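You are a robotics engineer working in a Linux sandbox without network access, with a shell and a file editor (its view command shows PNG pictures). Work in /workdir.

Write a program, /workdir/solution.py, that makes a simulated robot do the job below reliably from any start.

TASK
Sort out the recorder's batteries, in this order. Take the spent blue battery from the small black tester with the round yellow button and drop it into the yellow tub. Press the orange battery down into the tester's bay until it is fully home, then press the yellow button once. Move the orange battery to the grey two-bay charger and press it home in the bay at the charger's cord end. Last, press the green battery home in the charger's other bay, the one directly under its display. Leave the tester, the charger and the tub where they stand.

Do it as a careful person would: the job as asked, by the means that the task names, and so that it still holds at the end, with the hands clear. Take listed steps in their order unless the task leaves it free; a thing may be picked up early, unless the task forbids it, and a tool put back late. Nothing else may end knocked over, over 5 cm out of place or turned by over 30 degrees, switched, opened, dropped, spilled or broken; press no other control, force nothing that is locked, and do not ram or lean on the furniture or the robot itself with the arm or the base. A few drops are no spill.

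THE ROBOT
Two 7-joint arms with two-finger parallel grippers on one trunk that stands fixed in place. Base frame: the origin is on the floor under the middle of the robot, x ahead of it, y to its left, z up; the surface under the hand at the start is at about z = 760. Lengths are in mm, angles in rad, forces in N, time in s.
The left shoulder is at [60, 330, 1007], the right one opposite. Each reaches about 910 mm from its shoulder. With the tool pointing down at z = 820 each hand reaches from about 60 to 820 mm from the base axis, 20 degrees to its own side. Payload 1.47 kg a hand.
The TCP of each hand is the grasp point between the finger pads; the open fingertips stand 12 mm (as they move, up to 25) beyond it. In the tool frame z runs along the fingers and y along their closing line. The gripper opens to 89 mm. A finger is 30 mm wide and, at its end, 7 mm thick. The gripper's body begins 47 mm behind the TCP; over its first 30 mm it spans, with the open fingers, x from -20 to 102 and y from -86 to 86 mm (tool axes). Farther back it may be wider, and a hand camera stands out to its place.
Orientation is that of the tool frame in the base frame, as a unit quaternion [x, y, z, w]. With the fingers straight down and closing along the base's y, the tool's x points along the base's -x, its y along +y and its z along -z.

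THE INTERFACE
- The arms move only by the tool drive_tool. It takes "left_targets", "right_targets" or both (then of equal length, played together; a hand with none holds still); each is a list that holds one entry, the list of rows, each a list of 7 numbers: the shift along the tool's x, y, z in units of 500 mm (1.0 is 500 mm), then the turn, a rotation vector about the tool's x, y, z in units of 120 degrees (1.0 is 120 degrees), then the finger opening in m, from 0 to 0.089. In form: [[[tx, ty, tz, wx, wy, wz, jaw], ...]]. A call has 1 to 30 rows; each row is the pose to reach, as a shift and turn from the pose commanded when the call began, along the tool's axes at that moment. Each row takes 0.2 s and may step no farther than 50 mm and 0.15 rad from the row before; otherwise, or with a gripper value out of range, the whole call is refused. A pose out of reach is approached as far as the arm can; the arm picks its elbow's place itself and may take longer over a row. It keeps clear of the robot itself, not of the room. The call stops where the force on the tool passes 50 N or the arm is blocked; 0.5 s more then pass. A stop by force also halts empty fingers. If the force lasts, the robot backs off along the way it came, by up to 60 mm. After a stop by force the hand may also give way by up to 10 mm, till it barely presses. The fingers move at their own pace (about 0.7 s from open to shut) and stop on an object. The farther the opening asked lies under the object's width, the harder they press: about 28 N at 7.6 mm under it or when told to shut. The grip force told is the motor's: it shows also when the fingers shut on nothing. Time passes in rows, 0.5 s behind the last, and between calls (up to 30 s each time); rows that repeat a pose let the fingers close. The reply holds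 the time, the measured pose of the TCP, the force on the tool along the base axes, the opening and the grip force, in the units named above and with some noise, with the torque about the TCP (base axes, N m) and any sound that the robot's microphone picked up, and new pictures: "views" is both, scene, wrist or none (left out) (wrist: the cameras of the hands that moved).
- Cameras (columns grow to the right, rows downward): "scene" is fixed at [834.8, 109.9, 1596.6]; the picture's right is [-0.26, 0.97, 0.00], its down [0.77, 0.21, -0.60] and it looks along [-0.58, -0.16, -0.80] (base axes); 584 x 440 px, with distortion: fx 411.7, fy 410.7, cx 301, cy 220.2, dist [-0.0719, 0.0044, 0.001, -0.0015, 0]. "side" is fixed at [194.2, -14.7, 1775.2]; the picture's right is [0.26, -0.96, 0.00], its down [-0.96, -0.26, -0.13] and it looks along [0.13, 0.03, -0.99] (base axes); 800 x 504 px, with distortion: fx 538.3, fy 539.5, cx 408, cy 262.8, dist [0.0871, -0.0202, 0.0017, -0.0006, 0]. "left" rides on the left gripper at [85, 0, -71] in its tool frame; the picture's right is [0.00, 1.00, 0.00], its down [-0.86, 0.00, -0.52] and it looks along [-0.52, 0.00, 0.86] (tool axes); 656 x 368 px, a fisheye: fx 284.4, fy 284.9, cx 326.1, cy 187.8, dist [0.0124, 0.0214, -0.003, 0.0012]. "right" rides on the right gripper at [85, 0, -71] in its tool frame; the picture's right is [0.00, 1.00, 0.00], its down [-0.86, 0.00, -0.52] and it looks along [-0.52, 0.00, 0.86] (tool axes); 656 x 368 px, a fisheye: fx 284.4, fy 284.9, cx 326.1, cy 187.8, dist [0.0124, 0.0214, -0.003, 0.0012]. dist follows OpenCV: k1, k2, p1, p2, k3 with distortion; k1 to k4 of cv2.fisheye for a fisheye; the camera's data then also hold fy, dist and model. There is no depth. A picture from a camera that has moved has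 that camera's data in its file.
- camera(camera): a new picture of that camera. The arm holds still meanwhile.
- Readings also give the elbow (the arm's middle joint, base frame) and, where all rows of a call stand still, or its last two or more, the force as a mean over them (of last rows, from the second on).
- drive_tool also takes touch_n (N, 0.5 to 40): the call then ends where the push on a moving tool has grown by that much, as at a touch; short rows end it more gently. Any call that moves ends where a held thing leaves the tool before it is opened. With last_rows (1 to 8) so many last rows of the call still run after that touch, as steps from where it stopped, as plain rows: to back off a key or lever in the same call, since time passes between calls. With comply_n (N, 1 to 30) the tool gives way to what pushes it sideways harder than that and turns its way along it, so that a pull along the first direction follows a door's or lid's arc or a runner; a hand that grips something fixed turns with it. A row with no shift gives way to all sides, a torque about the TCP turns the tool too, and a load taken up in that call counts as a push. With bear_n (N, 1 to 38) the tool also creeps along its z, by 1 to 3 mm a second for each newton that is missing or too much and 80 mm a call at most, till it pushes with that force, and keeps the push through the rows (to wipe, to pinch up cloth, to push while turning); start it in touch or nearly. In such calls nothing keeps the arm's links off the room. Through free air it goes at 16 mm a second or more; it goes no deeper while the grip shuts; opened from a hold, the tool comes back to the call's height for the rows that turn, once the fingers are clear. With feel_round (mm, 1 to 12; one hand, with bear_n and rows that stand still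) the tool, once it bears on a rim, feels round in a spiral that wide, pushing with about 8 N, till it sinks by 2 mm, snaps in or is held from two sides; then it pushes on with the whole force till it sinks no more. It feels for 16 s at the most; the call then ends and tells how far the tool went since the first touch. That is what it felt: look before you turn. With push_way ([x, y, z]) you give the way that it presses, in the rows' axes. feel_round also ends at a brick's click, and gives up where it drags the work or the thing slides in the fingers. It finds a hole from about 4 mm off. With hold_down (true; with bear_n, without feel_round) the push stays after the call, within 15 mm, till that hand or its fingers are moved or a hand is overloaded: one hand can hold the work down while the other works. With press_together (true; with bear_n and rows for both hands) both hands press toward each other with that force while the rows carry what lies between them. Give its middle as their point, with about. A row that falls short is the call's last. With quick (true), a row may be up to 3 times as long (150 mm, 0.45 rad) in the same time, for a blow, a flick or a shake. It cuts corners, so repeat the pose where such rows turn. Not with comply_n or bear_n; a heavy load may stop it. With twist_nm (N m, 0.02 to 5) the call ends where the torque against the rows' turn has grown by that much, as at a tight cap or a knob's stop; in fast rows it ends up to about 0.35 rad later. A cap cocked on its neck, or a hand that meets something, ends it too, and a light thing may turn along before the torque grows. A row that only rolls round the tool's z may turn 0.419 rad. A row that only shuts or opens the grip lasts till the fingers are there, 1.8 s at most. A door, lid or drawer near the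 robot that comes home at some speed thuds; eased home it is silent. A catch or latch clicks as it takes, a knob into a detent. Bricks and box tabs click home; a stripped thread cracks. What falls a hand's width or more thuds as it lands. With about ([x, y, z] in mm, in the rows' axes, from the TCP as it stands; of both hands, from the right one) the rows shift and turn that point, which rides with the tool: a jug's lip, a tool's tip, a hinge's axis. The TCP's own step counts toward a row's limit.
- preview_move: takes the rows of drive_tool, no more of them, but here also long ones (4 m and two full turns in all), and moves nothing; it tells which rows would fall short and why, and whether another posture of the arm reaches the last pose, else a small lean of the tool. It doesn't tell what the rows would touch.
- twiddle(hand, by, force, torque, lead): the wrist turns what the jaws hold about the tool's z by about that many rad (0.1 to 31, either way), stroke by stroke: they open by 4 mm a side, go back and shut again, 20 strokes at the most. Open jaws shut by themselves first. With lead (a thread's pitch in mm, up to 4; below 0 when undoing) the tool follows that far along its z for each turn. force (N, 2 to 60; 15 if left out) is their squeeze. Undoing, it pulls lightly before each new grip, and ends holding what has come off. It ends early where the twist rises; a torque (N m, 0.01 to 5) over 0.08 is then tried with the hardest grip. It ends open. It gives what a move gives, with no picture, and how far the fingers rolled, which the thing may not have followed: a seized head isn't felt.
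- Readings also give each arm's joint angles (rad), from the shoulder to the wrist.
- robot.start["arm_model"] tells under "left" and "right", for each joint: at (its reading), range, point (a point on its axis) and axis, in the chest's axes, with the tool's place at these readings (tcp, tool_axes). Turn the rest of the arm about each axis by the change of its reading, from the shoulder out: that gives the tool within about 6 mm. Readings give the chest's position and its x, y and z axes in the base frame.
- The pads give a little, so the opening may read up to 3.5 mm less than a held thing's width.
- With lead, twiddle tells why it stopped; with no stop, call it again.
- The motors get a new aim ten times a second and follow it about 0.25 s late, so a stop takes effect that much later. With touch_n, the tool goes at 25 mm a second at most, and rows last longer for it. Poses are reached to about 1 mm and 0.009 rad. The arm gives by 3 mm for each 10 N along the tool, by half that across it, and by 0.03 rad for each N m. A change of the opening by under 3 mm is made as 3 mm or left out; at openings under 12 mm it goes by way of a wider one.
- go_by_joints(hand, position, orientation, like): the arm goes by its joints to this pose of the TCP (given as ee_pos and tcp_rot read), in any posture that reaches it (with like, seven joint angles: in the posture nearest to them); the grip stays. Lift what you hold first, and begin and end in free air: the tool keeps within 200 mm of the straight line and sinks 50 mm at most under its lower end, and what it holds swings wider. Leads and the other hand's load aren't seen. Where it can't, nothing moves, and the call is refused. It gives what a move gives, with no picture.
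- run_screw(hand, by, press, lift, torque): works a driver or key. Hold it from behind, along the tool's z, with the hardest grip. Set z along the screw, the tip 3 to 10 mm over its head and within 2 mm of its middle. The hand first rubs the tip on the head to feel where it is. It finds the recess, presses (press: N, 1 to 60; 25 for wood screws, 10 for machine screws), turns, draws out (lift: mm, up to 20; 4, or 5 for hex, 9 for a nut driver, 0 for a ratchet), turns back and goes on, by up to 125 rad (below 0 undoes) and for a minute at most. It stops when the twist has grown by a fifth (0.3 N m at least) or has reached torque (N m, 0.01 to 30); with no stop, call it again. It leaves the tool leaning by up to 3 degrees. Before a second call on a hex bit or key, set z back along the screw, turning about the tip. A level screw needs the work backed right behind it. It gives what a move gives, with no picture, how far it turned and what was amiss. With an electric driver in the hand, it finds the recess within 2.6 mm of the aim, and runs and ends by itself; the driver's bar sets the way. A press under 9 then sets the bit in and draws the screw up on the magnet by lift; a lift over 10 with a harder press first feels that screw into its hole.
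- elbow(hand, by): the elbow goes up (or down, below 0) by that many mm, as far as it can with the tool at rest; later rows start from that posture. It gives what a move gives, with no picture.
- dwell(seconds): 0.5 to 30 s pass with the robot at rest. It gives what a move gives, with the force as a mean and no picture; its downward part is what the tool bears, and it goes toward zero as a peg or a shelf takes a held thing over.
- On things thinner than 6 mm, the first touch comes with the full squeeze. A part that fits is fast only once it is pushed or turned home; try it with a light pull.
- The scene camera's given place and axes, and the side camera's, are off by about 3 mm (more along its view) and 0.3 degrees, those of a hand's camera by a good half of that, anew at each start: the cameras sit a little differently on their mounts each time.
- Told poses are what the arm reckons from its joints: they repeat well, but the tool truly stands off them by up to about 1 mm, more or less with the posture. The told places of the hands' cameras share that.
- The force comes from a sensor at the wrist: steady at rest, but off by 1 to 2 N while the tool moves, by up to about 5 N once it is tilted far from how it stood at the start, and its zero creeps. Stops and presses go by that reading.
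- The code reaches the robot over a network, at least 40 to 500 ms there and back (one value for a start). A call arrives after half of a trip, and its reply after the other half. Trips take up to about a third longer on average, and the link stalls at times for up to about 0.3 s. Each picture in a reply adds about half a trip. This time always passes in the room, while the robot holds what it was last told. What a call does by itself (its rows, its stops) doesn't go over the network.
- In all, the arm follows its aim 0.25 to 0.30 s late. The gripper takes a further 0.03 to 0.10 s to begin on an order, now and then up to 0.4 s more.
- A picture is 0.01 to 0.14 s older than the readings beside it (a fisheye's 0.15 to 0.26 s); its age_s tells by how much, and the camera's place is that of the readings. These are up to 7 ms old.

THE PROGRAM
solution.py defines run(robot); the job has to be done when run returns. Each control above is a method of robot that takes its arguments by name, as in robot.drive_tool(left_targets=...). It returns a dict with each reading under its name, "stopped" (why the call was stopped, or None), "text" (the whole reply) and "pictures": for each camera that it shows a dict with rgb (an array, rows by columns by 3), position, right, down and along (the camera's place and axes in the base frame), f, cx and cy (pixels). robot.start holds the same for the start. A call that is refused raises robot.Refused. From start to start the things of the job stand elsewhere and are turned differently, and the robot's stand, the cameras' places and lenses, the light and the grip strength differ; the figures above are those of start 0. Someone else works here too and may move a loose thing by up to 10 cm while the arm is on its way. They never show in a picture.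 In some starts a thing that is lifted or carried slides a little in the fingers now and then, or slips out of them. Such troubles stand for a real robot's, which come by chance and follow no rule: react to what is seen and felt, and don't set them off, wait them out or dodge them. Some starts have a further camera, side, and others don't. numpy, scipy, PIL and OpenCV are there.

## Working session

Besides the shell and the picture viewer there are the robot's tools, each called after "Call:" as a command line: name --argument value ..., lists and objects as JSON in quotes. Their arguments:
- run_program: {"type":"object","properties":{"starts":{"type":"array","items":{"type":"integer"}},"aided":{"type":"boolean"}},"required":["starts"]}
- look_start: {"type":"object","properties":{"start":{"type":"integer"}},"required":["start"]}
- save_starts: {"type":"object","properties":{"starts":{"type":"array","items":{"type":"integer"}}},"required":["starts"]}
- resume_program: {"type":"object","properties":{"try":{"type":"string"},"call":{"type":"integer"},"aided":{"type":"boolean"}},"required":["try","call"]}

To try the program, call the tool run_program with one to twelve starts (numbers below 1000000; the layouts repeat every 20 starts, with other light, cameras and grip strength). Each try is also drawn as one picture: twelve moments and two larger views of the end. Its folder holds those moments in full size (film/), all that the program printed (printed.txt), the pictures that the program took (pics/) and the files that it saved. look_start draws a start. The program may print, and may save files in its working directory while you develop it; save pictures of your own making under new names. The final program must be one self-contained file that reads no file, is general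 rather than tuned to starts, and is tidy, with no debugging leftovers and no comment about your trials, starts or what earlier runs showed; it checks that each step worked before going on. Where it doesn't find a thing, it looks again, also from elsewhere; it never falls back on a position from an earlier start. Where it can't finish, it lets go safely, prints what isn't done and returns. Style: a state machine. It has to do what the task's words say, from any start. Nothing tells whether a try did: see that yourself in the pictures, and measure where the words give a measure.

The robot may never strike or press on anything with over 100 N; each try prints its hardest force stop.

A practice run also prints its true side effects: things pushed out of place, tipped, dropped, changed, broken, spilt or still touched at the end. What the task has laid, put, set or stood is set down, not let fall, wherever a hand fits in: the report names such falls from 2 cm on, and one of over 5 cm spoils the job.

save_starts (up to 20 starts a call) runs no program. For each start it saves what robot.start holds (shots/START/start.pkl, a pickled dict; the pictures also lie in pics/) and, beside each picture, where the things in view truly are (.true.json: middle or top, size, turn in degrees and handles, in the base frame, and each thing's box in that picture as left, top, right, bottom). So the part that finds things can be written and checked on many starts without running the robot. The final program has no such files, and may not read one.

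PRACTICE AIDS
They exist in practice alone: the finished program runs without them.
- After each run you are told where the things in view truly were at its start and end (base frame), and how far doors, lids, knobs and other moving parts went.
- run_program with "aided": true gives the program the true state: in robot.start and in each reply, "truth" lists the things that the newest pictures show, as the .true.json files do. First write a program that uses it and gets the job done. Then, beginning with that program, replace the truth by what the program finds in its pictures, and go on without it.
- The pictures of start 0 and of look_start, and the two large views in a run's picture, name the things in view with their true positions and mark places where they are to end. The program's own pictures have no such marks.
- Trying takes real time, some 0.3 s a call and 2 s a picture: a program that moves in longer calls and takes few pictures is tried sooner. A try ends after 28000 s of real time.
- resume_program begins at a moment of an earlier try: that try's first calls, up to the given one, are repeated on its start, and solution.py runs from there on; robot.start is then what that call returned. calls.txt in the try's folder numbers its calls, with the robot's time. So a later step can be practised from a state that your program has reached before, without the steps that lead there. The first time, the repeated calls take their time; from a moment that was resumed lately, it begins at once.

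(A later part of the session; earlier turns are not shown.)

```bash
cd /workdir && cat src/f_job.py; cat dev/debug.py
```

```text
# ---------------------------------------------------------------- the job

State = Enum('State', 'STRAIGHTEN SURVEY CALIBRATE BEGIN_STEP FIND_CELL AIM GRASP SET_ASIDE DROP '
                      'CHECK_TUB INSERT PRESS_HOME PRESS_KEY FINAL_CHECK RECOVER GIVE_UP DONE')
Step = namedtuple('Step', 'cell goal bay words')
STEPS = (Step(BLUE, TUB, None, 'drop the blue battery into the tub'),
         Step(ORANGE, TESTER, 'bay', 'press the orange battery home in the tester'),
         Step(None, TESTER, None, 'press the yellow button once'),
         Step(ORANGE, CHARGER, 'cord bay', 'press the orange battery home at the cord end'),
         Step(GREEN, CHARGER, 'display bay', 'press the green battery home under the display'))
LOOKOUTS = [np.array([x, y, TABLE]) for x, y in product((380, 660), (-300, 0, 300))]
MOST_VISITS = 16


class Job:
    """The state machine. Each state is a method that returns the next state."""

    def __init__(self, robot):
        self.robot, self.table = robot, Table()
        self.hands = [Hand(robot, 'right'), Hand(robot, 'left')]
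        self.hand = self.hands[0]
        self.first_views = [View(picture) for picture in robot.start['pictures'].values()]
        self.todo, self.visits = list(STEPS), Counter()
        self.view = self.grip = None
        self.barred, self.dropped = [], False
        self.aims = self.presses = self.rechecks = 0

    def run(self):
        state = State.STRAIGHTEN
        while state is not State.DONE:
            self.visits[state] += 1
            if self.visits[state] > MOST_VISITS:
                state = State.GIVE_UP
            try:
                state = getattr(self, state.name.lower())()
            except (Trouble, self.robot.Refused) as trouble:
                print(f'{state.name}: {trouble}')
                if isinstance(trouble, Slipped):
                    self.table.poses[self.step.cell] = np.r_[self.hand.position[:2], TABLE + 8, 0, 0]
                if isinstance(trouble, Lost) and self.visits[State.RECOVER] > 2:
                    state = State.GIVE_UP
                elif isinstance(trouble, OutOfReach) and state is not State.STRAIGHTEN:
                    state = State.STRAIGHTEN
                else:
                    state = State.RECOVER

    @property
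    def step(self):
        return self.todo[0]

    def seat(self, step):
        return step.goal.seat(self.table.poses[step.goal], step.bay) if step.bay else None

    def is_in_bay(self, step):
        pose, seat = self.table.poses[step.cell], self.seat(step)
        return np.linalg.norm(pose[:2] - seat[:2]) < 4 and abs(wrap(pose[3] - seat[3])) < 0.12

    def step_done(self):
        self.todo.pop(0)
        self.visits.clear()
        return State.BEGIN_STEP

    # ------------------------------------------------------------ looking and moving

    def use(self, hand):
        for other in self.hands:
            if other is not hand:
                other.park()
        self.hand = hand

    def use_nearest(self, *points):
        if not self.hand.hold:
            self.use(min(self.hands, key=lambda hand: max(map(hand.distance, points))
                         - 40 * (hand is self.hand)))

    def look_over(self, point, z=CLEAR, lean=0.25):
        self.hand.travel(self.hand.easiest(lambda heading: looking_at(point, z, heading, lean)))
        self.view = self.hand.look()
        return self.view

    def fixed_views(self):
        return [View(self.robot.camera(camera=name)['pictures'][name])
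                for name in ('scene', 'side') if name in self.robot.start['pictures']]

    def outlooks(self, near):
        """Fresh pictures of the whole table, in batches, beginning near a point."""
        for point in [near] + sorted(LOOKOUTS, key=lambda point: np.linalg.norm(point - near)):
            try:
                self.use_nearest(point)
                yield [self.look_over(point, 990, 0.45)]
            except OutOfReach:
                pass
            if point is near:
                self.hand.park()
                yield self.fixed_views()

    def hints(self, thing):
        """Places where a thing may be: where it was last seen, then where pictures suggest."""
        def suggested(views):
            found = [seen for view in views for seen in sightings(thing, view, MIDDLE, 450)]
            found.sort(key=lambda seen: -seen.score * seen.support)
            places = []
            for seen in found:
                if seen.score * seen.support > 0.3 and all(
                        np.linalg.norm(seen.pose[:2] - place[:2]) > 60 for place in places):
                    places.append(seen.pose)
            return places

        near = self.table.poses.get(thing)
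        hints = suggested(self.first_views)[:1] if near is None else [near]
        yield from hints
        for views in self.outlooks(np.r_[hints[0][:2], TABLE] if hints else MIDDLE):
            yield from suggested(views)[:2]

    def locate(self, thing, *partners):
        """Find a thing from close above, with the hand that also suits these other places."""
        for hint in self.hints(thing):
            try:
                self.use_nearest(hint, *partners)
                if self.table.spot(thing, self.look_over(hint), hint):
                    return self.table.poses[thing]
            except OutOfReach:
                pass
        raise Lost(f'the {thing.name} is not to be seen')

    def carry(self, goal):
        """Carry the held cell over a stance, no higher than the things on the way ask for."""
        hand = self.hand
        hand.rise(LOW)
        way = self.table.low_way(hand.line(goal, 15), hand.width, self.step.cell)
        if way[0].position[2] > hand.position[2] + 15:
            hand.rise(way[0].position[2])
        elif way[0].position[2] < hand.position[2] - 15:
            hand.move(hand.stance.at_height(way[0].position[2]), 20)
        hand.follow([stance.at_height(low.position[2])
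                     for stance, low in zip(hand.line(goal, 15, len(way)), way)])

    def sees_goal(self):
        """Look at the step's goal. Tells whether it stands where it was believed to."""
        goal = self.step.goal
        believed, self.view = self.table.poses[goal], self.hand.look()
        if not self.table.spot(goal, self.view, believed):
            self.locate(goal)
        moved = self.table.poses[goal] - believed
        return np.linalg.norm(moved[:2]) < 12 and (goal is TUB or abs(wrap(moved[3])) < 0.2)

    def measure_hold(self):
        """Note where the cell truly sits in the fingers, in case it has slid."""
        hand, cell = self.hand, self.step.cell
        expected = hand.hold.pose(hand.stance)
        fits = [fit(cell, [self.view], expected - np.r_[0, 0, sunk, 0, 0],
                    (1.0, 1.5, 3, 0.03, 0.03), (4, 2.5, 1.5)) for sunk in (0, 3, -3, 6, 9)]
        best = max(fits, key=lambda found: found.support * min(1, likeness(cell, self.view, found.pose)))
        if best.support >= 0.7:
            offset = hand.stance.axes.T @ (best.pose[:3] - hand.position)
            hand.hold = hand.hold._replace(offset=offset)

    def lay_down(self):
        """Set the held cell down on a bare part of the table."""
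        hand, cell = self.hand, self.step.cell
        pose = self.table.free_place(cell, hand, self.table.poses[self.step.goal])
        stance = hand.hold.stance(pose)
        self.carry(stance)
        hand.feel(stance.backed(-3), 3.0, 14)
        self.table.poses[cell] = pose
        hand.release(hand.width + 10)
        hand.rise(CLEAR)

    # ------------------------------------------------------------ the states

    def straighten(self):
        for hand in sorted(self.hands, key=lambda hand: hand is not self.hand):
            hand.straighten()
        return State.RECOVER if self.table.poses else State.SURVEY

    def survey(self):
        for thing in (CHARGER, TESTER, TUB):
            if thing not in self.table.poses:
                self.locate(thing)
        self.table.poses[BLUE] = TESTER.seat(self.table.poses[TESTER], 'bay')
        return State.CALIBRATE

    def calibrate(self):
        """Find how a hand's camera sits on its mount, by looking at the charger from all round."""
        waiting = [hand for hand in self.hands if hand.mount is None]
        if not waiting:
            return State.BEGIN_STEP
        self.use(self.hand if self.hand in waiting else waiting[0])
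        hand, pose, views, points = self.hand, self.table.poses[CHARGER], [], []
        for turn, z, lean in ((-1.6, 870, 0.1), (0, 930, 0.25), (1.6, 870, 0.1), (0, 870, 0)):
            turn += 0.25 * np.sin(2 * self.visits[State.CALIBRATE])
            stance = looking_at(pose, z, hand.bearing(pose) + turn, lean)
            if hand.reaches(stance):
                hand.travel(stance)
                view = hand.look()
                if self.table.spot(CHARGER, view, pose, 30):
                    views.append(view)
                    points.append(self.table.poses[CHARGER][:3])
        if len(views) >= 3:
            mount, disagreement = mount_from(views, points, TABLE + CHARGER.height)
            if disagreement < 0.9 + 0.1 * self.visits[State.CALIBRATE]:
                hand.mount = mount
                return State.CALIBRATE
        self.locate(CHARGER)
        return State.CALIBRATE

    def begin_step(self):
        if not self.todo:
            return State.FINAL_CHECK
        self.barred = []
        return State.FIND_CELL if self.step.cell else State.PRESS_KEY

    def find_cell(self):
        step, table = self.step, self.table
        try:
            pose = self.locate(step.cell, table.poses[step.goal])
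        except Lost:
            if step.goal is TUB and self.dropped:
                return self.step_done()
            raise
        table.clearings, self.aims = [], 0
        table.note(self.view)
        table.settle(step.cell, pose)
        if step.goal is TUB and np.linalg.norm(pose[:2] - table.poses[TUB][:2]) < 35:
            return self.step_done()
        return State.PRESS_HOME if step.bay and self.is_in_bay(step) else State.AIM

    def aim(self):
        """Choose a grip, go over it and look again, till the choice stands."""
        hand, cell, table = self.hand, self.step.cell, self.table
        if not self.aims:
            for view in self.fixed_views():
                table.note(view)
        self.grip = table.best_grip(cell, hand, self.seat(self.step), self.barred)
        ready = self.grip.stance.backed(110)
        if self.aims and (self.aims > 2 or np.abs(ready.axes - hand.axes).max() < 0.08):
            return State.GRASP
        self.aims += 1
        hand.travel(ready)
        believed, view = table.poses[cell], hand.look()
        table.note(view)
        found = fit(cell, [self.view, view], believed, (5, 5, 6, 0.15, 0.05), (5, 2.5, 1.5))
        if found.support >= 0.7 and likeness(cell, view, found.pose) >= 0.2:
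            table.settle(cell, found.pose)
        elif table.spot(cell, view, believed, 30):
            table.settle(cell, table.poses[cell])
        elif found.support < 0.4 or likeness(cell, view, found.pose) < 0.2:
            return State.FIND_CELL
        self.visits[State.AIM] -= 1
        return State.AIM

    def grasp(self):
        hand, grip = self.hand, self.grip
        if grip.cost > 200:
            self.barred.append(grip.stance)
            raise Trouble(f'there is no room for the fingers at the {self.step.cell.name}')
        hand.jaw = grip.opening
        hand.travel(grip.stance.backed(110))
        hand.feel(grip.stance.backed(-4 if grip.resting else 0), 4.0, 14)
        short = (grip.stance.position - hand.position) @ grip.stance.axes[:, 2]
        if short > 2.5:
            self.barred.append(grip.stance)
            raise Trouble('something is in the way of the fingers')
        hand.grip(0)
        if not -4.5 < hand.width - grip.hold.width < 2:
            hand.grip(grip.opening)
            raise Trouble(f'the fingers missed the {self.step.cell.name}')
        short = (grip.stance.position - hand.position) @ grip.stance.axes[:, 2]
        hand.hold = grip.hold._replace(offset=grip.hold.offset + short * UP)
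        hand.rise(LOW)
        return self.delivery()

    def delivery(self):
        if not self.grip.direct or self.hand.width < Cell.length - 6:
            return State.SET_ASIDE
        return State.DROP if self.step.goal is TUB else State.INSERT

    def set_aside(self):
        self.lay_down()
        self.barred = []
        return State.FIND_CELL

    def drop(self):
        hand = self.hand
        over = hand.easiest(lambda heading: Stance(np.r_[self.table.poses[TUB][:2], CLEAR], heading, 0))
        self.carry(over)
        if not self.sees_goal():
            return State.DROP
        over = over._replace(position=np.r_[self.table.poses[TUB][:2], 885])
        hand.move(over)
        if hand.feel(over.at_height(840), 3.0, 3) and hand.position[2] > 850:
            raise Trouble('the battery does not go into the tub')
        hand.release(hand.width + 5)
        self.dropped = True
        hand.grip(30)
        hand.rise(CLEAR)
        return State.CHECK_TUB

    def check_tub(self):
        pose = self.locate(TUB)
        return self.step_done() if TUB.shows_blue(self.view, pose) else State.FIND_CELL

    def insert(self):
        """Lower the cell into its bay, trying a little farther along it where it meets the rim."""
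        hand, step = self.hand, self.step
        heading = hand.hold.stance(self.seat(step)).heading
        lookout = Stance(self.table.poses[step.goal][:3] + 65 * UP, heading, 0)
        lookout = lookout.shifted(-35 * lookout.axes[:, 0])
        if not hand.reaches(lookout, 0.15):
            return State.SET_ASIDE
        self.carry(lookout)
        if hand.position[2] > lookout.position[2] + 3:
            hand.feel(lookout, 5.0, 3)
        if not self.sees_goal():
            return State.INSERT
        self.measure_hold()
        seat = self.seat(step)
        on_rim = hand.hold.stance(seat).backed(Cell.radius + 2.45)
        hand.move(on_rim.at_height(hand.position[2]), 20)
        for shift in (0, 0.9, -0.9, 0, 1.8, -1.8, 2.7, -2.7):
            trial = on_rim.shifted(shift * axes_of(seat)[:, 0])
            if hand.feel(trial.backed(4), 4.0, 3):
                raise Trouble('something is in the way over the bay')
            hand.move(trial.backed(3.5))
            hand.feel(trial.backed(-10), 2.5, 13.5)
            if on_rim.position[2] - hand.position[2] > 2.8:
                break
            hand.move(trial.backed(5))
        else:
            if self.visits[State.INSERT] % 2:
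                return State.INSERT
            hand.feel(on_rim.backed(-10), 2.5, 15)
        self.table.poses[step.cell] = seat
        hand.release(hand.width + 6)
        hand.rise(CLEAR)
        return State.FIND_CELL

    def press_home(self):
        """Press on the cell with shut fingers; their height then tells whether it is home."""
        hand, seat = self.hand, self.seat(self.step)
        home = Stance(seat[:3] + (Cell.radius + fingertip(0)) * UP, seat[3] - np.pi / 2, 0)
        hand.jaw = 0
        hand.travel(home.backed(30))
        for force in (18.0, 32.0):
            hand.move(home.backed(10))
            touched = hand.feel(home.backed(-14), force, 24)
            if touched and -3.3 < hand.position[2] - home.position[2] < 2.8:
                hand.rise(CLEAR)
                return self.step_done()
            if hand.position[2] < home.position[2]:
                raise Trouble(f'the {self.step.cell.name} is not in its bay')
        hand.rise(CLEAR)
        return State.AIM

    def press_key(self):
        """Press the button, and again only if there was neither a click nor a reading."""
        pose, hand = self.locate(TESTER), self.hand
        if self.presses and TESTER.shows_reading(self.view, pose):
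            return self.step_done()
        if self.presses >= 3:
            return State.GIVE_UP
        key = np.r_[placed(pose, (*TESTER.key, 0))[:2], TABLE + TESTER.height + fingertip(0)]
        down = Stance(key, pose[3] - np.pi / 2, 0)
        hand.jaw = 0
        hand.travel(down.backed(30))
        hand.move(down.backed(7))
        self.presses += 1
        hand.feel(down.backed(-12), (8.0, 18.0, 34.0)[self.presses - 1], 19, retreat=20)
        if 'click' in hand.reply['text']:
            return self.step_done()
        return State.PRESS_KEY

    def final_check(self):
        """See that both cells still lie in the charger, and take the hands away."""
        self.look_over(self.table.poses[CHARGER])
        self.table.note(self.view)
        for step in STEPS[-2:]:
            if not self.table.spot(step.cell, self.view, self.seat(step), 30) or not self.is_in_bay(step):
                self.todo.append(step)
        if self.todo:
            self.rechecks += 1
            return State.BEGIN_STEP if self.rechecks < 3 else State.GIVE_UP
        for hand in self.hands:
            hand.park()
        print('The job is done.')
        return State.DONE

    def recover(self):
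        self.hand.rise(LOW if self.hand.hold else CLEAR)
        self.hand.wait(1.5)
        if any(hand.mount is None for hand in self.hands):
            return State.SURVEY
        if not self.todo:
            return State.FINAL_CHECK
        if self.hand.hold:
            return self.delivery()
        if self.step.goal is TUB:
            return State.CHECK_TUB
        return State.FIND_CELL if self.step.cell else State.PRESS_KEY

    def give_up(self):
        for step in self.todo:
            print(f'Not done: {step.words}.')
        if self.hand.hold:
            with suppress(Trouble, self.robot.Refused):
                self.lay_down()
        for hand in self.hands:
            with suppress(Trouble, self.robot.Refused):
                hand.park()
        return State.DONE


def run(robot):
    Job(robot).run()


# ---- development only
import time as _t
np.set_printoptions(precision=1, suppress=True, linewidth=220)
_log = open('log.txt', 'w')
def L(*a): print(*a, file=_log, flush=True)
def _wrap_state(name):
    f = getattr(Job, name)
    def g(self):
        L(f"== {name} t={self.hand.reply['clock']:.0f} {self.hand.side} todo={len(self.todo)}")
        return f(self)
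    setattr(Job, name, g)
for _s in State:
    if _s is not State.DONE: _wrap_state(_s.name.lower())
_drive = Hand.drive
def _d(self, path, **o):
    try:
        return _drive(self, path, **o)
    finally:
        r = self.reply; g = path[-1]
        extra = [l for l in r['text'].split('\n') if l.startswith('heard') or 'reach' in l]
        L(f"   {self.side[0]} {len(path)} zmax {max(s.position[2] for s in path):.0f} to {g.position} h{np.degrees(wrap(g.heading)):.0f} l{g.lean:.2f} err {self.position-g.position} w{self.width} q {self.joints[[0,2,6]]}", o or '', (r['stopped'] or '')[:90], *extra)
Hand.drive = _d
_sight = sightings
def sightings(thing, view, centre, half, g=()):
    t = _t.time(); S = _sight(thing, view, centre, half, g)
    L(f'   see {thing.name} {half} {_t.time()-t:.1f}s', *[f'{s.pose[:3]} {np.degrees(s.pose[3]):.1f} s{s.score:.2f} u{s.support:.2f};' for s in S[:2]])
    return S
_fit = fit
def fit(thing, views, pose, spread, reaches):
    f = _fit(thing, views, pose, spread, reaches)
    if len(views) > 1: L(f'   fit {thing.name} {f.pose[:3]} {np.degrees(f.pose[3:])} u{f.support:.2f} like {likeness(thing, views[-1], f.pose):.2f}')
    if spread[0] == 1.0: L(f'      held {axes_of(pose).T @ (f.pose[:3]-pose[:3])} z {f.pose[2]:.1f} u{f.support:.2f} like {likeness(thing, views[-1], f.pose):.2f}')
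    return f
_mf = mount_from
def mount_from(*a):
    m, d = _mf(*a); L('   mount', m*[1,1,1,1e3,1e3,1e3], f'{d:.2f}'); return m, d
_bg = Table.best_grip
def _b(self, *a):
    t = _t.time(); g = _bg(self, *a)
    L(f'   grip cost {g.cost:.1f} {g.stance.position} turn {np.degrees(g.hold.turn):.0f} lean {g.stance.lean} off {g.hold.offset} open {g.opening} rest {g.resting} direct {g.direct} {_t.time()-t:.1f}s')
    return g
Table.best_grip = _b
_mh = Job.measure_hold
def _m(self):
    a = self.hand.hold.offset; _mh(self); L('   hold', a, '->', self.hand.hold.offset)
Job.measure_hold = _m
_look = Hand.look
def _l(self):
    v = _look(self); L('   look'); return v
Hand.look = _l

_feel = Hand.feel
def _f(self, goal, force, slow, retreat=0.0):
    r = _feel(self, goal, force, slow, retreat)
    if force == 2.5:
        job = _job[0]; seat = job.seat(job.step); p = self.hold.pose(self.stance)
        d = axes_of(seat).T @ (p[:3] - seat[:3])
        L(f'INS {self.side} {job.step.cell.name[:5]} {job.step.goal.name} u {d[0]:.2f} v {d[1]:.2f} w {d[2]:.2f} heldu {_job[1]:.2f} touched {r}')
    return r
Hand.feel = _f
_job = [None, 0]
def _m(self):
    _job[0] = self; hand = self.hand; a = hand.hold.offset; e = hand.hold.pose(hand.stance)
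    _mh(self); L('   hold', a, '->', hand.hold.offset)
    _job[1] = hand.hold.offset[1]
Job.measure_hold = _m

_st = Hand.straighten
def _s2(self):
    t = self.reply['clock']; _st(self); L('   straight', self.side, self.joints, self.linkage.solve(self.rest), self.position, self.reply['stopped'], f"{self.reply['clock']-t:.1f}s")
Hand.straighten = _s2
```

```bash
cd /workdir && cat src/b_vision.py src/c_things.py
```

```text
# ---------------------------------------------------------------- geometry

def wrap(angle):
    return (angle + np.pi) % (2 * np.pi) - np.pi


def unit(vector):
    return vector / np.linalg.norm(vector, axis=-1, keepdims=True)


def axes_of(pose):
    return Rotation.from_euler('ZY', [pose[3], -pose[4]]).as_matrix()


def placed(pose, local):
    return pose[:3] + np.asarray(local, float) @ axes_of(pose).T


def patch(u0, u1, v0, v1, pitch=3.0):
    """Points that cover a rectangle of a thing's top face."""
    us = np.linspace(u0, u1, int((u1 - u0) / pitch) + 1)
    vs = np.linspace(v0, v1, int((v1 - v0) / pitch) + 1)
    return np.array([(u, v, 0.0) for u in us for v in vs])


# ---------------------------------------------------------------- pictures

class View:
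    """A picture and its camera. `mount` is the camera's error on its mount: shift, turn."""

    def __init__(self, picture, mount=None):
        self.rgb = np.asarray(picture['rgb'], np.float32)
        mount = np.zeros(6) if mount is None else mount
        axes = Rotation.from_matrix([picture['right'], picture['down'], picture['along']])
        self.position = picture['position'] + mount[:3] @ axes.as_matrix()
        self.axes = (Rotation.from_rotvec(-mount[3:]) * axes).as_matrix()
        self.focal = np.array([picture['f'], picture.get('fy', picture['f'])])
        self.centre = np.array([picture['cx'], picture['cy']])
        self.dist = np.r_[picture.get('dist', []), np.zeros(5)]
        self.fisheye = picture.get('model') == 'fisheye'

    def project(self, points):
        x, y, z = np.moveaxis((points - self.position) @ self.axes.T, -1, 0)
        k, radius = self.dist, np.maximum(np.hypot(x, y), 1e-9)
        angle = np.arctan2(radius, z)
        if self.fisheye:
            a2 = angle ** 2
            scale = angle * (1 + a2 * (k[0] + a2 * (k[1] + a2 * (k[2] + a2 * k[3])))) / radius
            x, y = x * scale, y * scale
        else:
            x, y = x / np.maximum(z, 1.0), y / np.maximum(z, 1.0)
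            r2 = x * x + y * y
            scale = 1 + r2 * (k[0] + r2 * (k[1] + r2 * k[4]))
            x, y = (x * scale + 2 * k[2] * x * y + k[3] * (r2 + 2 * x * x),
                    y * scale + 2 * k[3] * x * y + k[2] * (r2 + 2 * y * y))
        pixels = np.stack([x, y], -1) * self.focal + self.centre
        pixels[angle > (1.1 if self.fisheye else 0.85)] = -100.0
        return pixels

    def sample(self, points, image=None):
        """The colours at these points; NaN where they lie outside the picture."""
        image = self.rgb if image is None else image
        pixels = self.project(points).astype(np.float32).reshape(-1, points.shape[-2], 2)
        values = cv2.remap(image, pixels, None, cv2.INTER_LINEAR,
                           borderMode=cv2.BORDER_CONSTANT, borderValue=(np.nan,) * 4)
        return values.reshape(points.shape[:-1] + image.shape[2:])

    def grain(self, point):
        """The width of a pixel at this point."""
        return np.linalg.norm(point - self.position) / self.focal[0]


# ---------------------------------------------------------------- fitting outlines

Edges = namedtuple('Edges', 'middle along across')


def box_edges(u0, u1, v0, v1, bright=True, w=0.0):
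    """Short pieces of a rectangle's outline; `across` points from bright to dark."""
    sign, pieces = (1.0 if bright else -1.0), []
    for low, high, sides, axis in ((u0, u1, (v0, v1), 0), (v0, v1, (u0, u1), 1)):
        count = max(1, round((high - low - 4) / 8))
        half = (high - low - 4) / count / 2
        for side, outward in zip(sides, (-1.0, 1.0)):
            for at in low + 2 + half * (2 * np.arange(count) + 1):
                piece = np.zeros((3, 3))
                piece[0, [axis, 1 - axis, 2]] = at, side, w
                piece[1, axis], piece[2, 1 - axis] = half, outward * sign
                pieces.append(piece)
    return pieces


def disc_edges(u, v, radius, w, count):
    """Short pieces of a bright disc's outline."""
    angles = np.arange(count) * 2 * np.pi / count
    return [np.array([(u + radius * c, v + radius * s, w), (-1.5 * s, 1.5 * c, 0), (c, s, 0)])
            for c, s in zip(np.cos(angles), np.sin(angles))]


def profiles(view, edges, offsets):
    """The mean colour of each edge piece when it is shifted across by these offsets."""
    spread = np.linspace(-1, 1, 9)[None, :, None, None] * edges.along[:, None, None]
    shift = offsets[None, None, :, None] * edges.across[:, None, None]
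    return view.sample(edges.middle[:, None, None] + spread + shift).mean(1)


def slopes(view, edges, offsets, streak=0.0):
    """How fast the colour changes across each edge piece, leaving out bright streaks."""
    step = offsets[1] - offsets[0]
    colours = profiles(view, edges, offsets)
    colours = np.minimum(colours, grey_opening(colours, (1, int(streak / step) | 1, 1)))
    blur = 0.7 * view.grain(edges.middle[0]) / step
    return gaussian_filter1d(colours, blur, axis=1, order=1, mode='nearest') / step


def peaks(response, offsets, least):
    """Where each row peaks, and whether that peak is strong and lies inside the row."""
    whole = np.isfinite(response).all(1)
    response = np.nan_to_num(response)
    rows, best = np.arange(len(response)), response.argmax(1)
    inner = np.clip(best, 1, len(offsets) - 2)
    left, top, right = (response[rows, inner + k] for k in (-1, 0, 1))
    shift = 0.5 * (left - right) / np.minimum(left - 2 * top + right, -1e-9)
    good = whole & (best == inner) & (top > least)
    return offsets[inner] + np.where(good, shift, 0.0) * (offsets[1] - offsets[0]), good


Fit = namedtuple('Fit', 'pose support')


def fit(thing, views, pose, spread, reaches):
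    """Fit a thing's outline to its edges in the views, starting from `pose`.

    `spread` tells how far the pose may stray: along u, v and w, in yaw and in pitch.
    `support` is the share of the outline that is seen where it belongs, in the poorest view;
    the edges along u count as much as those across it, however few these are.
    """
    prior, nudge = pose, np.array([0.01, 0.01, 0.01, 1e-4, 1e-4])
    stiffness = np.diag(np.array(spread, float) ** -2)
    stiffness[:3, :3] = axes_of(pose) @ stiffness[:3, :3] @ axes_of(pose).T
    for reach in reaches:
        marks, goods = [], []
        for view in views:
            edges = thing.edges(pose, view)
            shift, good = thing.measure(view, edges, max(reach, 2 * view.grain(pose[:3])))
            seen = edges.middle + shift[:, None] * edges.across
            way = view.project(seen + edges.along) - view.project(seen - edges.along) + 1e-9
            local = (edges.middle - pose[:3]) @ axes_of(pose)
            marks.append((view, local, view.project(seen), unit(way[:, ::-1] * [1, -1])))
            goods.append(good)
        good = np.concatenate(goods)

        def misfit(trial):
            return np.concatenate([((view.project(placed(trial, local)) - pixels) * normals).sum(1)
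                                   for view, local, pixels, normals in marks])

        for tolerance in (3.0, 1.5, 0.8, 0.5, 0.5):
            error = misfit(pose)
            change = np.stack([misfit(pose + step) - error for step in np.diag(nudge)], 1) / nudge
            weight = good / (1 + (error / tolerance) ** 2) ** 2 / 0.3 ** 2
            pose = pose - np.linalg.solve(change.T @ (weight[:, None] * change) + stiffness,
                                          change.T @ (weight * error) + stiffness @ (pose - prior))
    close = (good & (np.abs(misfit(pose)) < 0.9)).reshape(len(views), -1)
    lengthwise = np.abs(edges.across @ axes_of(pose)[:, 0]) < 0.7
    support = (close[:, lengthwise].mean(1) + close[:, ~lengthwise].mean(1)) / 2
    return Fit(pose, support.min())


def mount_from(views, points, z):
    """A camera's error on its mount, from where one point at height z seemed in its views.

    Also gives the largest disagreement that is left between the views.
    """
    rows = []
    for view, point in zip(views, points):
        lever = np.cross(view.axes @ (point - view.position), np.eye(3)).T
        rows.append(np.hstack([-view.axes.T, view.axes.T @ lever, np.eye(3, 2)]))
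    rows, seemed = np.vstack(rows), (np.array(points) - z * UP).ravel()
    stiffness = np.diag(np.r_[[0.5 / 1.7] * 3, [0.5 / 0.003] * 3, 0, 0] ** 2)
    unknowns = np.linalg.solve(rows.T @ rows + stiffness, rows.T @ seemed)
    return unknowns[:6], np.abs(rows @ unknowns - seemed).max()


# ---------------------------------------------------------------- searching pictures

class Sighting(namedtuple('Sighting', 'pose score support')):
    @property
    def merit(self):
        return min(self.score, 0.8) / 0.8 * self.support


WHITE = np.array([0.13, 0.2])


def tone(colour):
    """Red against green and yellow against blue, of a logarithmic colour."""
    red, green, blue = np.moveaxis(colour, -1, 0)
    return np.stack([red - green, (red + green) / 2 - blue], -1)


def second_least(values):
    return np.sort(values, axis=0)[1]


def grade(margins):
    """One score for several margins, each of which is 1 when it is plainly met."""
    margins = np.nan_to_num(np.array(margins), nan=-1.0)
    return np.minimum(margins.min(0), 1.0) + 0.1 * np.minimum(margins, 4.0).mean(0)


def pale_spots(plan):
    """Where a plan shows a small, pale, nearly white patch."""
    pale = np.nan_to_num(plan[..., 2], nan=3.0)
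    spot = cv2.GaussianBlur(pale, (0, 0), 2) - cv2.GaussianBlur(pale, (0, 0), 14)
    return ((spot > 0.22) & (spot > 0.6 * cv2.dilate(spot, np.ones((7, 7))))
            & (np.linalg.norm(tone(plan) - WHITE, axis=2) < 0.65))


def search(thing, view, z, centre, half):
    """The likeliest poses of a thing at height z, within a square round `centre`."""
    step, half = 1.5, half + 70
    span = np.arange(-half, half + step, step)
    corner = np.asarray(centre[:2]) - half
    xs, ys = np.meshgrid(centre[0] + span, centre[1] + span, indexing='ij')
    image = thing.plain(view, np.r_[centre[:2], z])
    plan = np.log(view.sample(np.stack([xs, ys, np.full_like(xs, z)], -1), image) + 8)
    steep = np.hypot(xs - view.position[0], ys - view.position[1]) < 1.2 * (view.position[2] - z)
    seeds = corner + 2 * step * np.argwhere((thing.seeds(plan) & steep)[::2, ::2])[:30000]
    if not len(seeds):
        return []
    points = np.vstack(thing.parts)[:, :2] - thing.anchor
    share = np.repeat(np.eye(len(thing.parts), dtype=np.float32),
                      [len(part) for part in thing.parts], 1)
    share /= share.sum(1, keepdims=True)

    def turned(offsets, yaw):
        return offsets @ np.array([[np.cos(yaw), np.sin(yaw)], [-np.sin(yaw), np.cos(yaw)]])

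    def best_yaw(anchors, yaws):
        scores = []
        for yaw in yaws:
            at = (anchors - corner + turned(points, yaw)[:, None]) / step
            colours = cv2.remap(plan, at[..., ::-1].astype(np.float32), None, cv2.INTER_LINEAR,
                                borderMode=cv2.BORDER_REPLICATE)
            scores.append(thing.score(np.tensordot(share, colours, 1)))
        return np.max(scores, 0), yaws[np.argmax(scores, 0)]

    scores, yaws = best_yaw(seeds, np.radians(np.arange(0, thing.symmetry, 10)))
    near, found = np.mgrid[-2:2.1:1, -2:2.1:1].reshape(2, -1).T, []
    while len(found) < 6 and scores.max() > 0.1:
        top = scores.argmax()
        fine, fine_yaws = best_yaw(seeds[top] + near, yaws[top] + np.radians(np.arange(-8, 9, 2)))
        k = fine.argmax()
        middle = seeds[top] + near[k] - turned(np.array(thing.anchor), fine_yaws[k])
        found.append(np.r_[middle, z, wrap(fine_yaws[k]), 0.0])
        scores[np.linalg.norm(seeds - seeds[top], axis=1) < 15] = -1.0
    return found


def likeness(thing, view, pose):
    """How well the picture's colours agree with a thing at this pose; from 1 on, fully."""
    seeming, image = pose - thing.parallax(pose, view), thing.plain(view, pose[:3])
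    colours = [np.log(view.sample(placed(seeming, part)[None], image)[0] + 8).mean(0)
               for part in thing.parts]
    return thing.score(np.array(colours)[:, None])[0]


def sightings(thing, view, centre, half, guesses=()):
    """The searched and the guessed poses with their outlines fitted, the best first."""
    searched = [pose + thing.parallax(pose, view)
                for z in thing.levels for pose in search(thing, view, z, centre, half)]
    found = []
    for pose in [*guesses, *searched]:
        fitted = fit(thing, [view], pose, thing.spread, (4, 2.5, 1.5))
        found.append(Sighting(fitted.pose, likeness(thing, view, fitted.pose), fitted.support))
    return sorted(found, key=lambda seen: -seen.merit)


# ---------------------------------------------------------------- the things of the job

class Thing:
    """What the search and the fit need to know of a thing.

    `parts` are patches whose colours `score` judges; `anchor` lies on one of the `seeds`.
    `outline` holds the edge pieces that `measure` looks for. The search tries the heights
    in `levels`, and a sighting counts if its score and support reach `sure`.
    """
    symmetry, anchor = 360, (0.0, 0.0)

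    def plain(self, view, point):
        return view.rgb

    def seeds(self, plan):
        return pale_spots(plan)

    def parallax(self, pose, view):
        return np.zeros(5)

    def edges(self, pose, view):
        middle, along, across = np.moveaxis(np.array(self.outline), 1, 0)
        turn = axes_of(pose).T
        return Edges(placed(pose, middle), along @ turn, across @ turn)


class Tub(Thing):
    """A round yellow tub. Its pose is that of its rim."""
    name, height, radius, symmetry = 'tub', 85.0, 50.5, 10
    levels, sure, spread = (TABLE + height,), (0.45, 0.5), (8, 8, 1.0, 1e-4, 1e-4)
    outline = disc_edges(0, 0, radius, 0, 24)
    parts = [piece[:1] for ring in (25, 44, 55) for piece in disc_edges(0, 0, ring, 0, 24)]

    @staticmethod
    def yellow(colours):
        return np.clip((tone(colours) @ [-2.2, 1.0] - 0.3) / 0.3, 0, 1)

    def seeds(self, plan):
        return cv2.blur(np.nan_to_num(self.yellow(plan)), (41, 41)) > 0.7

    def score(self, colours):
        yellow = np.nan_to_num(self.yellow(colours), nan=0.3)
        return 1.6 * (yellow[:48].mean(0) - 0.6 * yellow[48:].mean(0) - 0.25)

    def measure(self, view, edges, reach):
        offsets = np.arange(-1.5 * reach, 1.5 * reach + 0.01, 0.25)
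        return peaks(-slopes(view, edges, offsets) @ [0.0, 1.0, -1.0], offsets, 4.0)

    def top(self, pose, u, v, margin):
        return TABLE + self.height * (np.hypot(u, v) < self.radius + 1.5 * margin)

    def shows_blue(self, view, pose):
        """Whether something much bluer than the tub lies on its floor."""
        floor = patch(-36, 36, -36, 36, 1.0)
        floor = floor[np.linalg.norm(floor, axis=1) < 36] + np.r_[pose[:2], TABLE + 12]
        red, _, blue = view.sample(floor[None], cv2.blur(view.rgb, (3, 3)))[0].T
        return np.sum(blue > 0.55 * red + 1) > 120


class Device(Thing):
    """A flat box with a pale display and battery bays. Its pose is that of its top face."""
    spread = (5, 5, 2.5, 0.15, 1e-4)

    def plain(self, view, point):
        """The picture without the display's lettering."""
        size = max(2, round(4.5 / view.grain(point)))
        return grey_closing(view.rgb, (size, size, 1))

    def measure(self, view, edges, reach):
        offsets = np.arange(-reach, reach + 0.01, 0.15)
        return peaks(-slopes(view, edges, offsets)[..., :2].mean(2), offsets, 2.0)

    def top(self, pose, u, v, margin):
        return TABLE + self.height * (np.maximum(abs(u) - self.half[0], abs(v) - self.half[1]) < margin)

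    def seat(self, pose, bay):
        """The pose of a cell that is home in this bay."""
        return np.r_[placed(pose, (0, self.bays[bay], 0))[:2], TABLE + self.height - 2.45, pose[3], 0]


class Tester(Device):
    name, height, half = 'tester', 20.8, (36.0, 37.5)
    levels, sure, bays = (TABLE + height,), (0.6, 0.75), {'bay': 21.2}
    display, key, anchor = (-30.4, 6.1, -17.45, -1.05), (21.0, -9.25), (-12.0, -9.0)
    outline = box_edges(*display) + disc_edges(*key, 7.6, 1.0, 4)
    parts = [patch(-28, -14, -15, -3, 4), patch(-10, 4, -15, -3, 4), patch(17, 25, -13, -5, 4),
             patch(-28, -4, 3, 9, 6), patch(4, 28, 3, 9, 6), patch(-28, -4, -22, -22, 6),
             patch(4, 28, -22, -22, 6), patch(9.7, 9.7, -15, -3, 4)]

    def score(self, colours):
        light = colours[..., 1]
        screen, key, case = light[:2].min(0), colours[2], light[3:].max(0)
        yellow = tone(key - colours[:2].mean(0))
        return grade([(screen - case) / 0.5, (key[:, 1] - case) / 0.4,
                      (yellow[:, 1] - 2 * np.abs(yellow[:, 0] - 0.3)) / 0.5,
                      (0.45 - np.linalg.norm(tone(colours[3:].mean(0)) - WHITE, axis=1)) / 0.2,
                      (0.55 - np.linalg.norm(tone(colours[:2].mean(0)) - WHITE, axis=1)) / 0.2])

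    def top(self, pose, u, v, margin):
        """The button counts as tall, so that the fingers keep off it."""
        button = np.hypot(u - self.key[0], v - self.key[1]) < 8 + margin
        return super().top(pose, u, v, margin) + 8 * button

    def shows_reading(self, view, pose):
        light = view.sample(placed(pose, patch(-28, 4, -15, -3.5, 0.7))[None])[0, :, 1]
        return np.percentile(light, 8) < 0.65 * np.percentile(light, 80)


class Charger(Device):
    name, height, half = 'charger', 27.0, (37.5, 52.5)
    levels, sure, bays = (TABLE + height,), (0.5, 0.53), {'cord bay': 27.8, 'display bay': 5.75}
    display, anchor = (-20.1, 20.1, -32.3, -14.1), (0.0, -23.0)
    outline = box_edges(*display) + [piece for v in bays.values()
                                     for piece in box_edges(-25.6, 25.6, v - 7.7, v + 7.7, False)]
    parts = [patch(-18, -2, -30, -16, 4), patch(2, 18, -30, -16, 4),
             patch(-29, -24, -30, -16, 5), patch(24, 29, -30, -16, 5),
             patch(-24, 24, -38, -38, 6), patch(-24, 24, -8, -8, 6),
             patch(-24, 24, 16.8, 16.8, 6), patch(-28, 28, 42, 42, 7),
             patch(-22, 14, 1, 11, 5), patch(-22, 14, 23, 33, 5)]

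    def score(self, colours):
        light = colours[..., 1]
        case, rib = colours[2:8], colours[6]
        grey = np.linalg.norm(tone(case) - WHITE, axis=2)
        bays = np.linalg.norm(colours[8:] - rib, axis=2)
        return grade([(light[:2].min(0) - light[2:6].max(0)) / 0.25,
                      (0.4 - np.sort(grey, axis=0)[-2]) / 0.2, (0.6 - grey.max(0)) / 0.2,
                      (0.9 - np.ptp(light[2:8], axis=0)) / 0.4, bays.min(0) / 0.25,
                      (1.25 - light[:2].mean(0) + light[2:6].mean(0)) / 0.3])


class Cell(Thing):
    """An AA cell: a coloured sleeve with a white cap at its plus end."""
    length, radius = 50.3, 7.15
    levels, sure = (TABLE + 8, TABLE + 26), (0.6, 0.7)
    slices, cap_from, cap_to, anchor = (-19.0, -8.0, 3.0, 10.0, 19.5), 15.4, 23.7, (19.5, 0.0)
    spread = (5, 5, 4, 0.15, 1e-4)
    stretches = ((-22, -11), (-10, 1), (2, 12), (17.5, 21.5))
    parts = ([patch(*stretch, -4.5, 4.5, 3) for stretch in stretches]
             + [patch(*stretch, v, v, 3) for stretch in stretches for v in (-11.5, 11.5)]
             + [patch(29, 29, -5, 5), patch(-29.5, -29.5, -5, 5)])

    def __init__(self, name, hue):
        self.name = name
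        self.hue = np.array([np.cos(np.radians(hue)), np.sin(np.radians(hue))])

    def parallax(self, pose, view):
        """How far the cell truly lies along its axis from where its top side makes it seem."""
        u, sight = axes_of(pose)[:, 0], view.position - pose[:3]
        return np.r_[u * 0.85 * self.radius * (sight @ u) / np.linalg.norm(np.cross(u, sight)), 0, 0]

    def score(self, colours):
        sleeve, cap = colours[:3], colours[3]
        tint = tone(sleeve - cap)
        pure = tint @ self.hue - 2.5 * np.abs(tint @ [-self.hue[1], self.hue[0]])
        shine = (sleeve.mean(0) - cap).max(1)
        rise = sleeve[[0, 0, 1, 1, 2, 2, 0]] - colours[[4, 5, 6, 7, 8, 9, 13]]
        flanks = np.maximum(rise.max(2), tone(rise) @ self.hue)
        return grade([pure.min(0) / 0.25,
                      ((tone(sleeve) - WHITE) @ self.hue).min(0) / 0.2,
                      (shine + 0.75) / 0.3, (0.4 - shine) / 0.25,
                      (0.55 - np.linalg.norm(tone(cap) - WHITE, axis=1)) / 0.25,
                      second_least(cap[:, 2] - colours[10:13, :, 2]) / 0.5,
                      second_least(flanks[:6]) / 0.4, flanks[6] / 0.35,
                      (0.7 - np.ptp(sleeve.max(2), axis=0)) / 0.4])

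    def edges(self, pose, view):
        """First slices of the axis, each with a flank to either side; then the cross edges."""
        u = axes_of(pose)[:, 0]
        side = unit(np.cross(u, view.position - pose[:3]))
        front = np.cross(side, u)
        pieces = [(at * u, 4 * u, side) for at in self.slices]
        for at, way in ((self.cap_from, -u), (self.cap_to, u), (-self.length / 2, -u)):
            pieces += [(at * u + self.radius * (0.87 * front + lateral * side), 2 * side, way)
                       for lateral in (-0.5, 0.5)]
        middle, along, across = np.moveaxis(np.array(pieces), 1, 0)
        return Edges(pose[:3] + middle, along, across)

    def measure(self, view, edges, reach):
        count, step = len(self.slices), self.radius / 40
        inner = int(reach / step)
        offsets = step * np.arange(-inner - 40, inner + 41)
        slope = slopes(view, edges, offsets, streak=3.5)
        strength = np.linalg.norm(slope, axis=2) + 1e-6
        flanks = 2 / (1 / strength[:count, :-80] + 1 / strength[:count, 80:])
        cap = -slope[count:-2, 40:-40, 0 if self.hue[1] < -0.5 else 2]
        return peaks(np.vstack([flanks, cap, strength[-2:, 40:-40]]), offsets[40:-40], 3.0)

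    def top(self, pose, u, v, margin):
        inside = np.maximum(abs(u) - self.length / 2, abs(v) - self.radius) < margin - 3
        return np.where(inside, pose[2] + self.radius, TABLE)


TESTER, CHARGER, TUB = Tester(), Charger(), Tub()
BLUE, ORANGE, GREEN = Cell('blue battery', -119), Cell('orange battery', 60), Cell('green battery', 176)
```

```bash
cd /workdir && cat lg.sh st.sh; ./st.sh runs/019_start33; grep -n "t=5[0-9][0-9]\|t=6[0-9][0-9]\|t=7" runs/019_start33/log.txt | head -40; tail -n 70 runs/019_start33/log.txt | cut -c1-220
```

```text
#!/bin/sh
# lg.sh run [from-pattern]: compact log
awk "/${2:-begin_step}/{f=1} f" $1/log.txt | grep -v "^   look" | sed 's/stopped in row/ST/; s/(\(right\|left\) hand): the force on the tool changed by as much as was asked.*/touch/' | cut -c1-190
#!/bin/sh
# state sequences with the usual stretches abbreviated
for d in "$@"; do echo "${d#runs/}: $(grep '^== ' $d/log.txt | awk '{printf "%s ", $2}' | sed 's/begin_step/|/g; s/find_cell/find/g; s/press_/p_/g; s/calibrate/cal/g; s/straighten survey cal cal cal |/S|/; s/ find aim aim grasp drop check_tub /T/; s/ find aim aim grasp insert find p_home /I/g; s/ p_key /K/; s/ final_check/F/') $(grep 'mount' $d/log.txt | awk '{printf "%s ", $NF}')"; done
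019_start33: S|T|I|K|I| find aim aim grasp insert insert find p_home aim aim grasp insert find p_home aim aim grasp insert find p_home straighten recover find p_home |F  0.36 0.22 
425:== press_home t=501 right todo=1
433:== aim t=517 right todo=1
442:== aim t=520 right todo=1
444:== grasp t=520 right todo=1
449:== insert t=533 right todo=1
466:== find_cell t=549 right todo=1
473:== press_home t=552 right todo=1
480:== straighten t=567 right todo=1
482:== recover t=569 right todo=1
483:== find_cell t=571 right todo=1
490:== press_home t=574 right todo=1
496:== begin_step t=586 right todo=0
497:== final_check t=586 right todo=0
   look
   see tub 110.0 0.0s [ 274.7 -230.3  844. ] -4.0 s0.88 u0.77;
   see tester 110.0 0.2s [ 490.5 -188.9  782. ] 90.8 s1.17 u1.00; [ 490.5 -189.1  781.7] 90.8 s1.17 u1.00;
   see charger 110.0 0.4s [419.2 -45.6 790. ] 93.7 s1.22 u0.51; [409.9 -46.9 783.9] -101.0 s0.86 u0.46;
   fit green battery [410.4 -46.  783.8] [95.1 -2.1] u0.50 like 1.17
   see green battery 30 0.3s [410.5 -45.8 783.4] 92.3 s1.17 u1.00; [410.6 -45.8 783.5] 92.2 s1.17 u1.00;
== aim t=520 right todo=1
   grip cost 8.9 [410.5 -45.8 809.8] turn 90 lean 0 off [ 0.   0.  25.3] open 62 rest True direct True 0.2s
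== grasp t=520 right todo=1
   r 1 zmax 920 to [410.5 -45.8 919.8] h2 l0.00 err [-0.4  0.4  0.5] w62.0 q [0.4 0.2 0.6]  
   r 16 zmax 900 to [410.5 -45.8 805.8] h2 l0.00 err [0.4 0.3 2.1] w62.0 q [0.4 0.2 0.7] {'touch_n': 4.0} stopped in row 16 (right hand): the force on the tool changed by as much as was asked; the
   r 5 zmax 808 to [410.9 -45.5 807.9] h2 l-0.00 err [0.2 0.8 1.7] w51.9 q [0.4 0.2 0.7]  
   r 2 zmax 835 to [410.9 -44.7 835. ] h2 l0.01 err [-0.4 -1.1 -1.6] w51.9 q [0.4 0.2 0.7]  
== insert t=533 right todo=1
   r 3 zmax 853 to [380.3 -51.3 853.4] h4 l0.00 err [-0.1  0.1 -0. ] w51.9 q [0.5 0.3 0.6]  
   look
   see charger 110.0 0.5s [417.6 -44.3 786.8] 94.5 s1.20 u0.76; [417.8 -47.4 786.4] 94.5 s1.20 u0.46;
      held [0.1 0.2 1.9] z 830.2 u0.83 like 1.24
      held [-0.1 -0.7  4.3] z 829.7 u0.73 like 1.21
      held [ 0.1  0.2 -1.1] z 830.2 u0.83 like 1.25
      held [-0.4 -3.   0.8] z 823.1 u0.65 like -7.76
      held [-0.2 -5.5  4.3] z 823.6 u0.57 like -3.01
   hold [ 0.   0.  25.1] -> [-0.2 -0.1 23.2]
   r 2 zmax 853 to [412.1 -44.9 853.4] h5 l0.00 err [0.3 0.1 0.2] w51.9 q [0.4 0.2 0.6]  
   r 4 zmax 839 to [412.1 -44.9 821.3] h5 l0.00 err [-0.3 -0.2 -0.7] w51.9 q [0.4 0.2 0.7] {'touch_n': 4.0} 
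   r 1 zmax 821 to [412.1 -44.9 820.8] h5 l0.00 err [-0.1 -0.1 -0.2] w51.9 q [0.4 0.2 0.6]  
   r 11 zmax 820 to [412.1 -44.9 807.3] h5 l0.00 err [0.2 0.3 2.5] w51.9 q [0.4 0.2 0.7] {'touch_n': 2.5} 
INS right green charger u 0.25 v -0.27 w 2.07 heldu -0.14 touched True
   r 5 zmax 810 to [412.3 -44.6 809.8] h5 l0.00 err [0.  0.  0.1] w57.7 q [0.4 0.2 0.7]  
   r 5 zmax 905 to [411.9 -44.6 905. ] h5 l0.00 err [-0.2 -0.1 -0.2] w57.7 q [0.4 0.3 0.6]  
== find_cell t=549 right todo=1
   r 5 zmax 905 to [363.  -85.8 905. ] h40 l0.25 err [ 0.2 -0.1 -0.5] w57.7 q [ 0.5  0.2 -0.1]  
   look
   see green battery 110.0 0.5s [415.  -44.2 785.3] 97.9 s0.87 u0.92; [415.6 -42.  764.7] 96.8 s0.97 u0.92;
   see tub 110.0 0.0s [ 279.8 -231.4  844. ] -4.0 s-0.09 u0.14;
   see tester 110.0 0.2s [ 490.5 -188.9  782.3] 90.9 s1.15 u1.00; [ 490.6 -189.2  782. ] 90.9 s1.15 u1.00;
   see charger 110.0 0.5s [419.7 -44.6 788.7] 95.1 s1.20 u0.64; [419.5 -41.6 788.4] 94.6 s1.20 u0.51;
== press_home t=552 right todo=1
   r 5 zmax 905 to [413.9 -45.1 905. ] h5 l0.00 err [ 0.3  0.1 -0.8] w0.0 q [0.4 0.3 0.6]  
   r 2 zmax 875 to [413.9 -45.1 845.9] h5 l0.00 err [0.5 0.4 0.3] w0.0 q [0.4 0.3 0.6]  
   r 1 zmax 826 to [413.9 -45.1 825.9] h5 l0.00 err [-0.6  0.7  0.7] w0.0 q [0.4 0.3 0.6]  
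   r 20 zmax 825 to [413.9 -45.1 801.9] h5 l0.00 err [ 0.8 -0.7 19.9] w0.0 q [0.4 0.3 0.6] {'touch_n': 18.0} stopped in row 12 (right hand): the force on the tool changed by as much as was asked; the
   r 1 zmax 826 to [413.9 -45.1 825.9] h5 l0.00 err [-0.6 -0.2 -0.1] w0.0 q [0.4 0.3 0.6]  
   r 20 zmax 825 to [413.9 -45.1 801.9] h5 l0.00 err [ 3.8  1.8 14.1] w0.0 q [0.4 0.3 0.6] {'touch_n': 32.0} 
== straighten t=567 right todo=1
   r 8 zmax 965 to [415.9 -43.5 965. ] h5 l0.01 err [ -2.4  -1.3 -13.8] w0.0 q [0.4 0.3 0.6]  
== recover t=569 right todo=1
== find_cell t=571 right todo=1
   r 5 zmax 942 to [366.1 -85.2 905. ] h40 l0.25 err [-0.2 -0.3 -0.5] w0.0 q [ 0.5  0.2 -0.1]  
   look
   see green battery 110.0 0.6s [415.4 -43.5 785.3] 93.5 s1.06 u0.92; [415.2 -42.9 778. ] 94.2 s1.04 u0.92;
   see tub 110.0 0.0s [ 274.7 -230.3  844. ] -4.0 s-0.20 u0.00;
   see tester 110.0 0.2s [ 490.  -188.3  783.1] 90.8 s1.09 u1.00; [ 490.2 -188.7  782.5] 90.8 s1.09 u1.00;
   see charger 110.0 0.5s [420.1 -42.9 789.1] 94.1 s1.20 u0.72; [420.1 -42.9 789. ] 94.1 s1.20 u0.72;
== press_home t=574 right todo=1
   r 6 zmax 905 to [414.4 -43.3 905. ] h4 l0.00 err [ 0.   0.2 -0.6] w0.0 q [0.4 0.3 0.6]  
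   r 2 zmax 875 to [414.4 -43.3 845.9] h4 l0.00 err [0.  0.4 0.4] w0.0 q [0.4 0.3 0.7]  
   r 1 zmax 826 to [414.4 -43.3 825.9] h4 l0.00 err [0.2 0.4 0.5] w0.0 q [0.4 0.3 0.7]  
   r 20 zmax 825 to [414.4 -43.3 801.9] h4 l0.00 err [ 1.3 -0.5 14.1] w0.0 q [0.4 0.3 0.7] {'touch_n': 18.0} stopped in row 17 (right hand): the force on the tool changed by as much as was asked; the
   r 5 zmax 905 to [415.2 -43.8 905. ] h4 l0.01 err [-1.5  0.1  0.3] w0.0 q [0.4 0.3 0.6]  
== begin_step t=586 right todo=0
== final_check t=586 right todo=0
   r 5 zmax 905 to [371.1 -84.  905. ] h40 l0.25 err [0.2 0.3 0.1] w0.0 q [ 0.5  0.2 -0.1]  
   look
   see tub 110.0 0.0s [ 274.7 -230.3  844. ] -4.0 s-0.21 u0.00;
   see tester 110.0 0.2s [ 490.3 -188.1  783.2] 90.8 s1.05 u1.00; [ 490.6 -188.6  782.4] 90.7 s1.05 u1.00;
   see charger 110.0 0.5s [420.5 -42.7 789. ] 94.0 s1.20 u0.71; [420.5 -42.6 788.9] 94.0 s1.20 u0.71;
   see orange battery 30 0.3s [392.8 -43.8 782.7] 93.9 s1.21 u1.00; [392.7 -43.8 781.7] 94.0 s1.21 u1.00;
   see green battery 30 0.4s [415.5 -43.  780.9] 93.4 s1.07 u1.00; [415.5 -42.9 779.6] 93.4 s1.08 u1.00;
   r 9 zmax 1050 to [ 330. -350. 1050.] h0 l0.00 err [-0.8  0.2  0.6] w0.0 q [ 0.1 -0.1  0. ]  
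```

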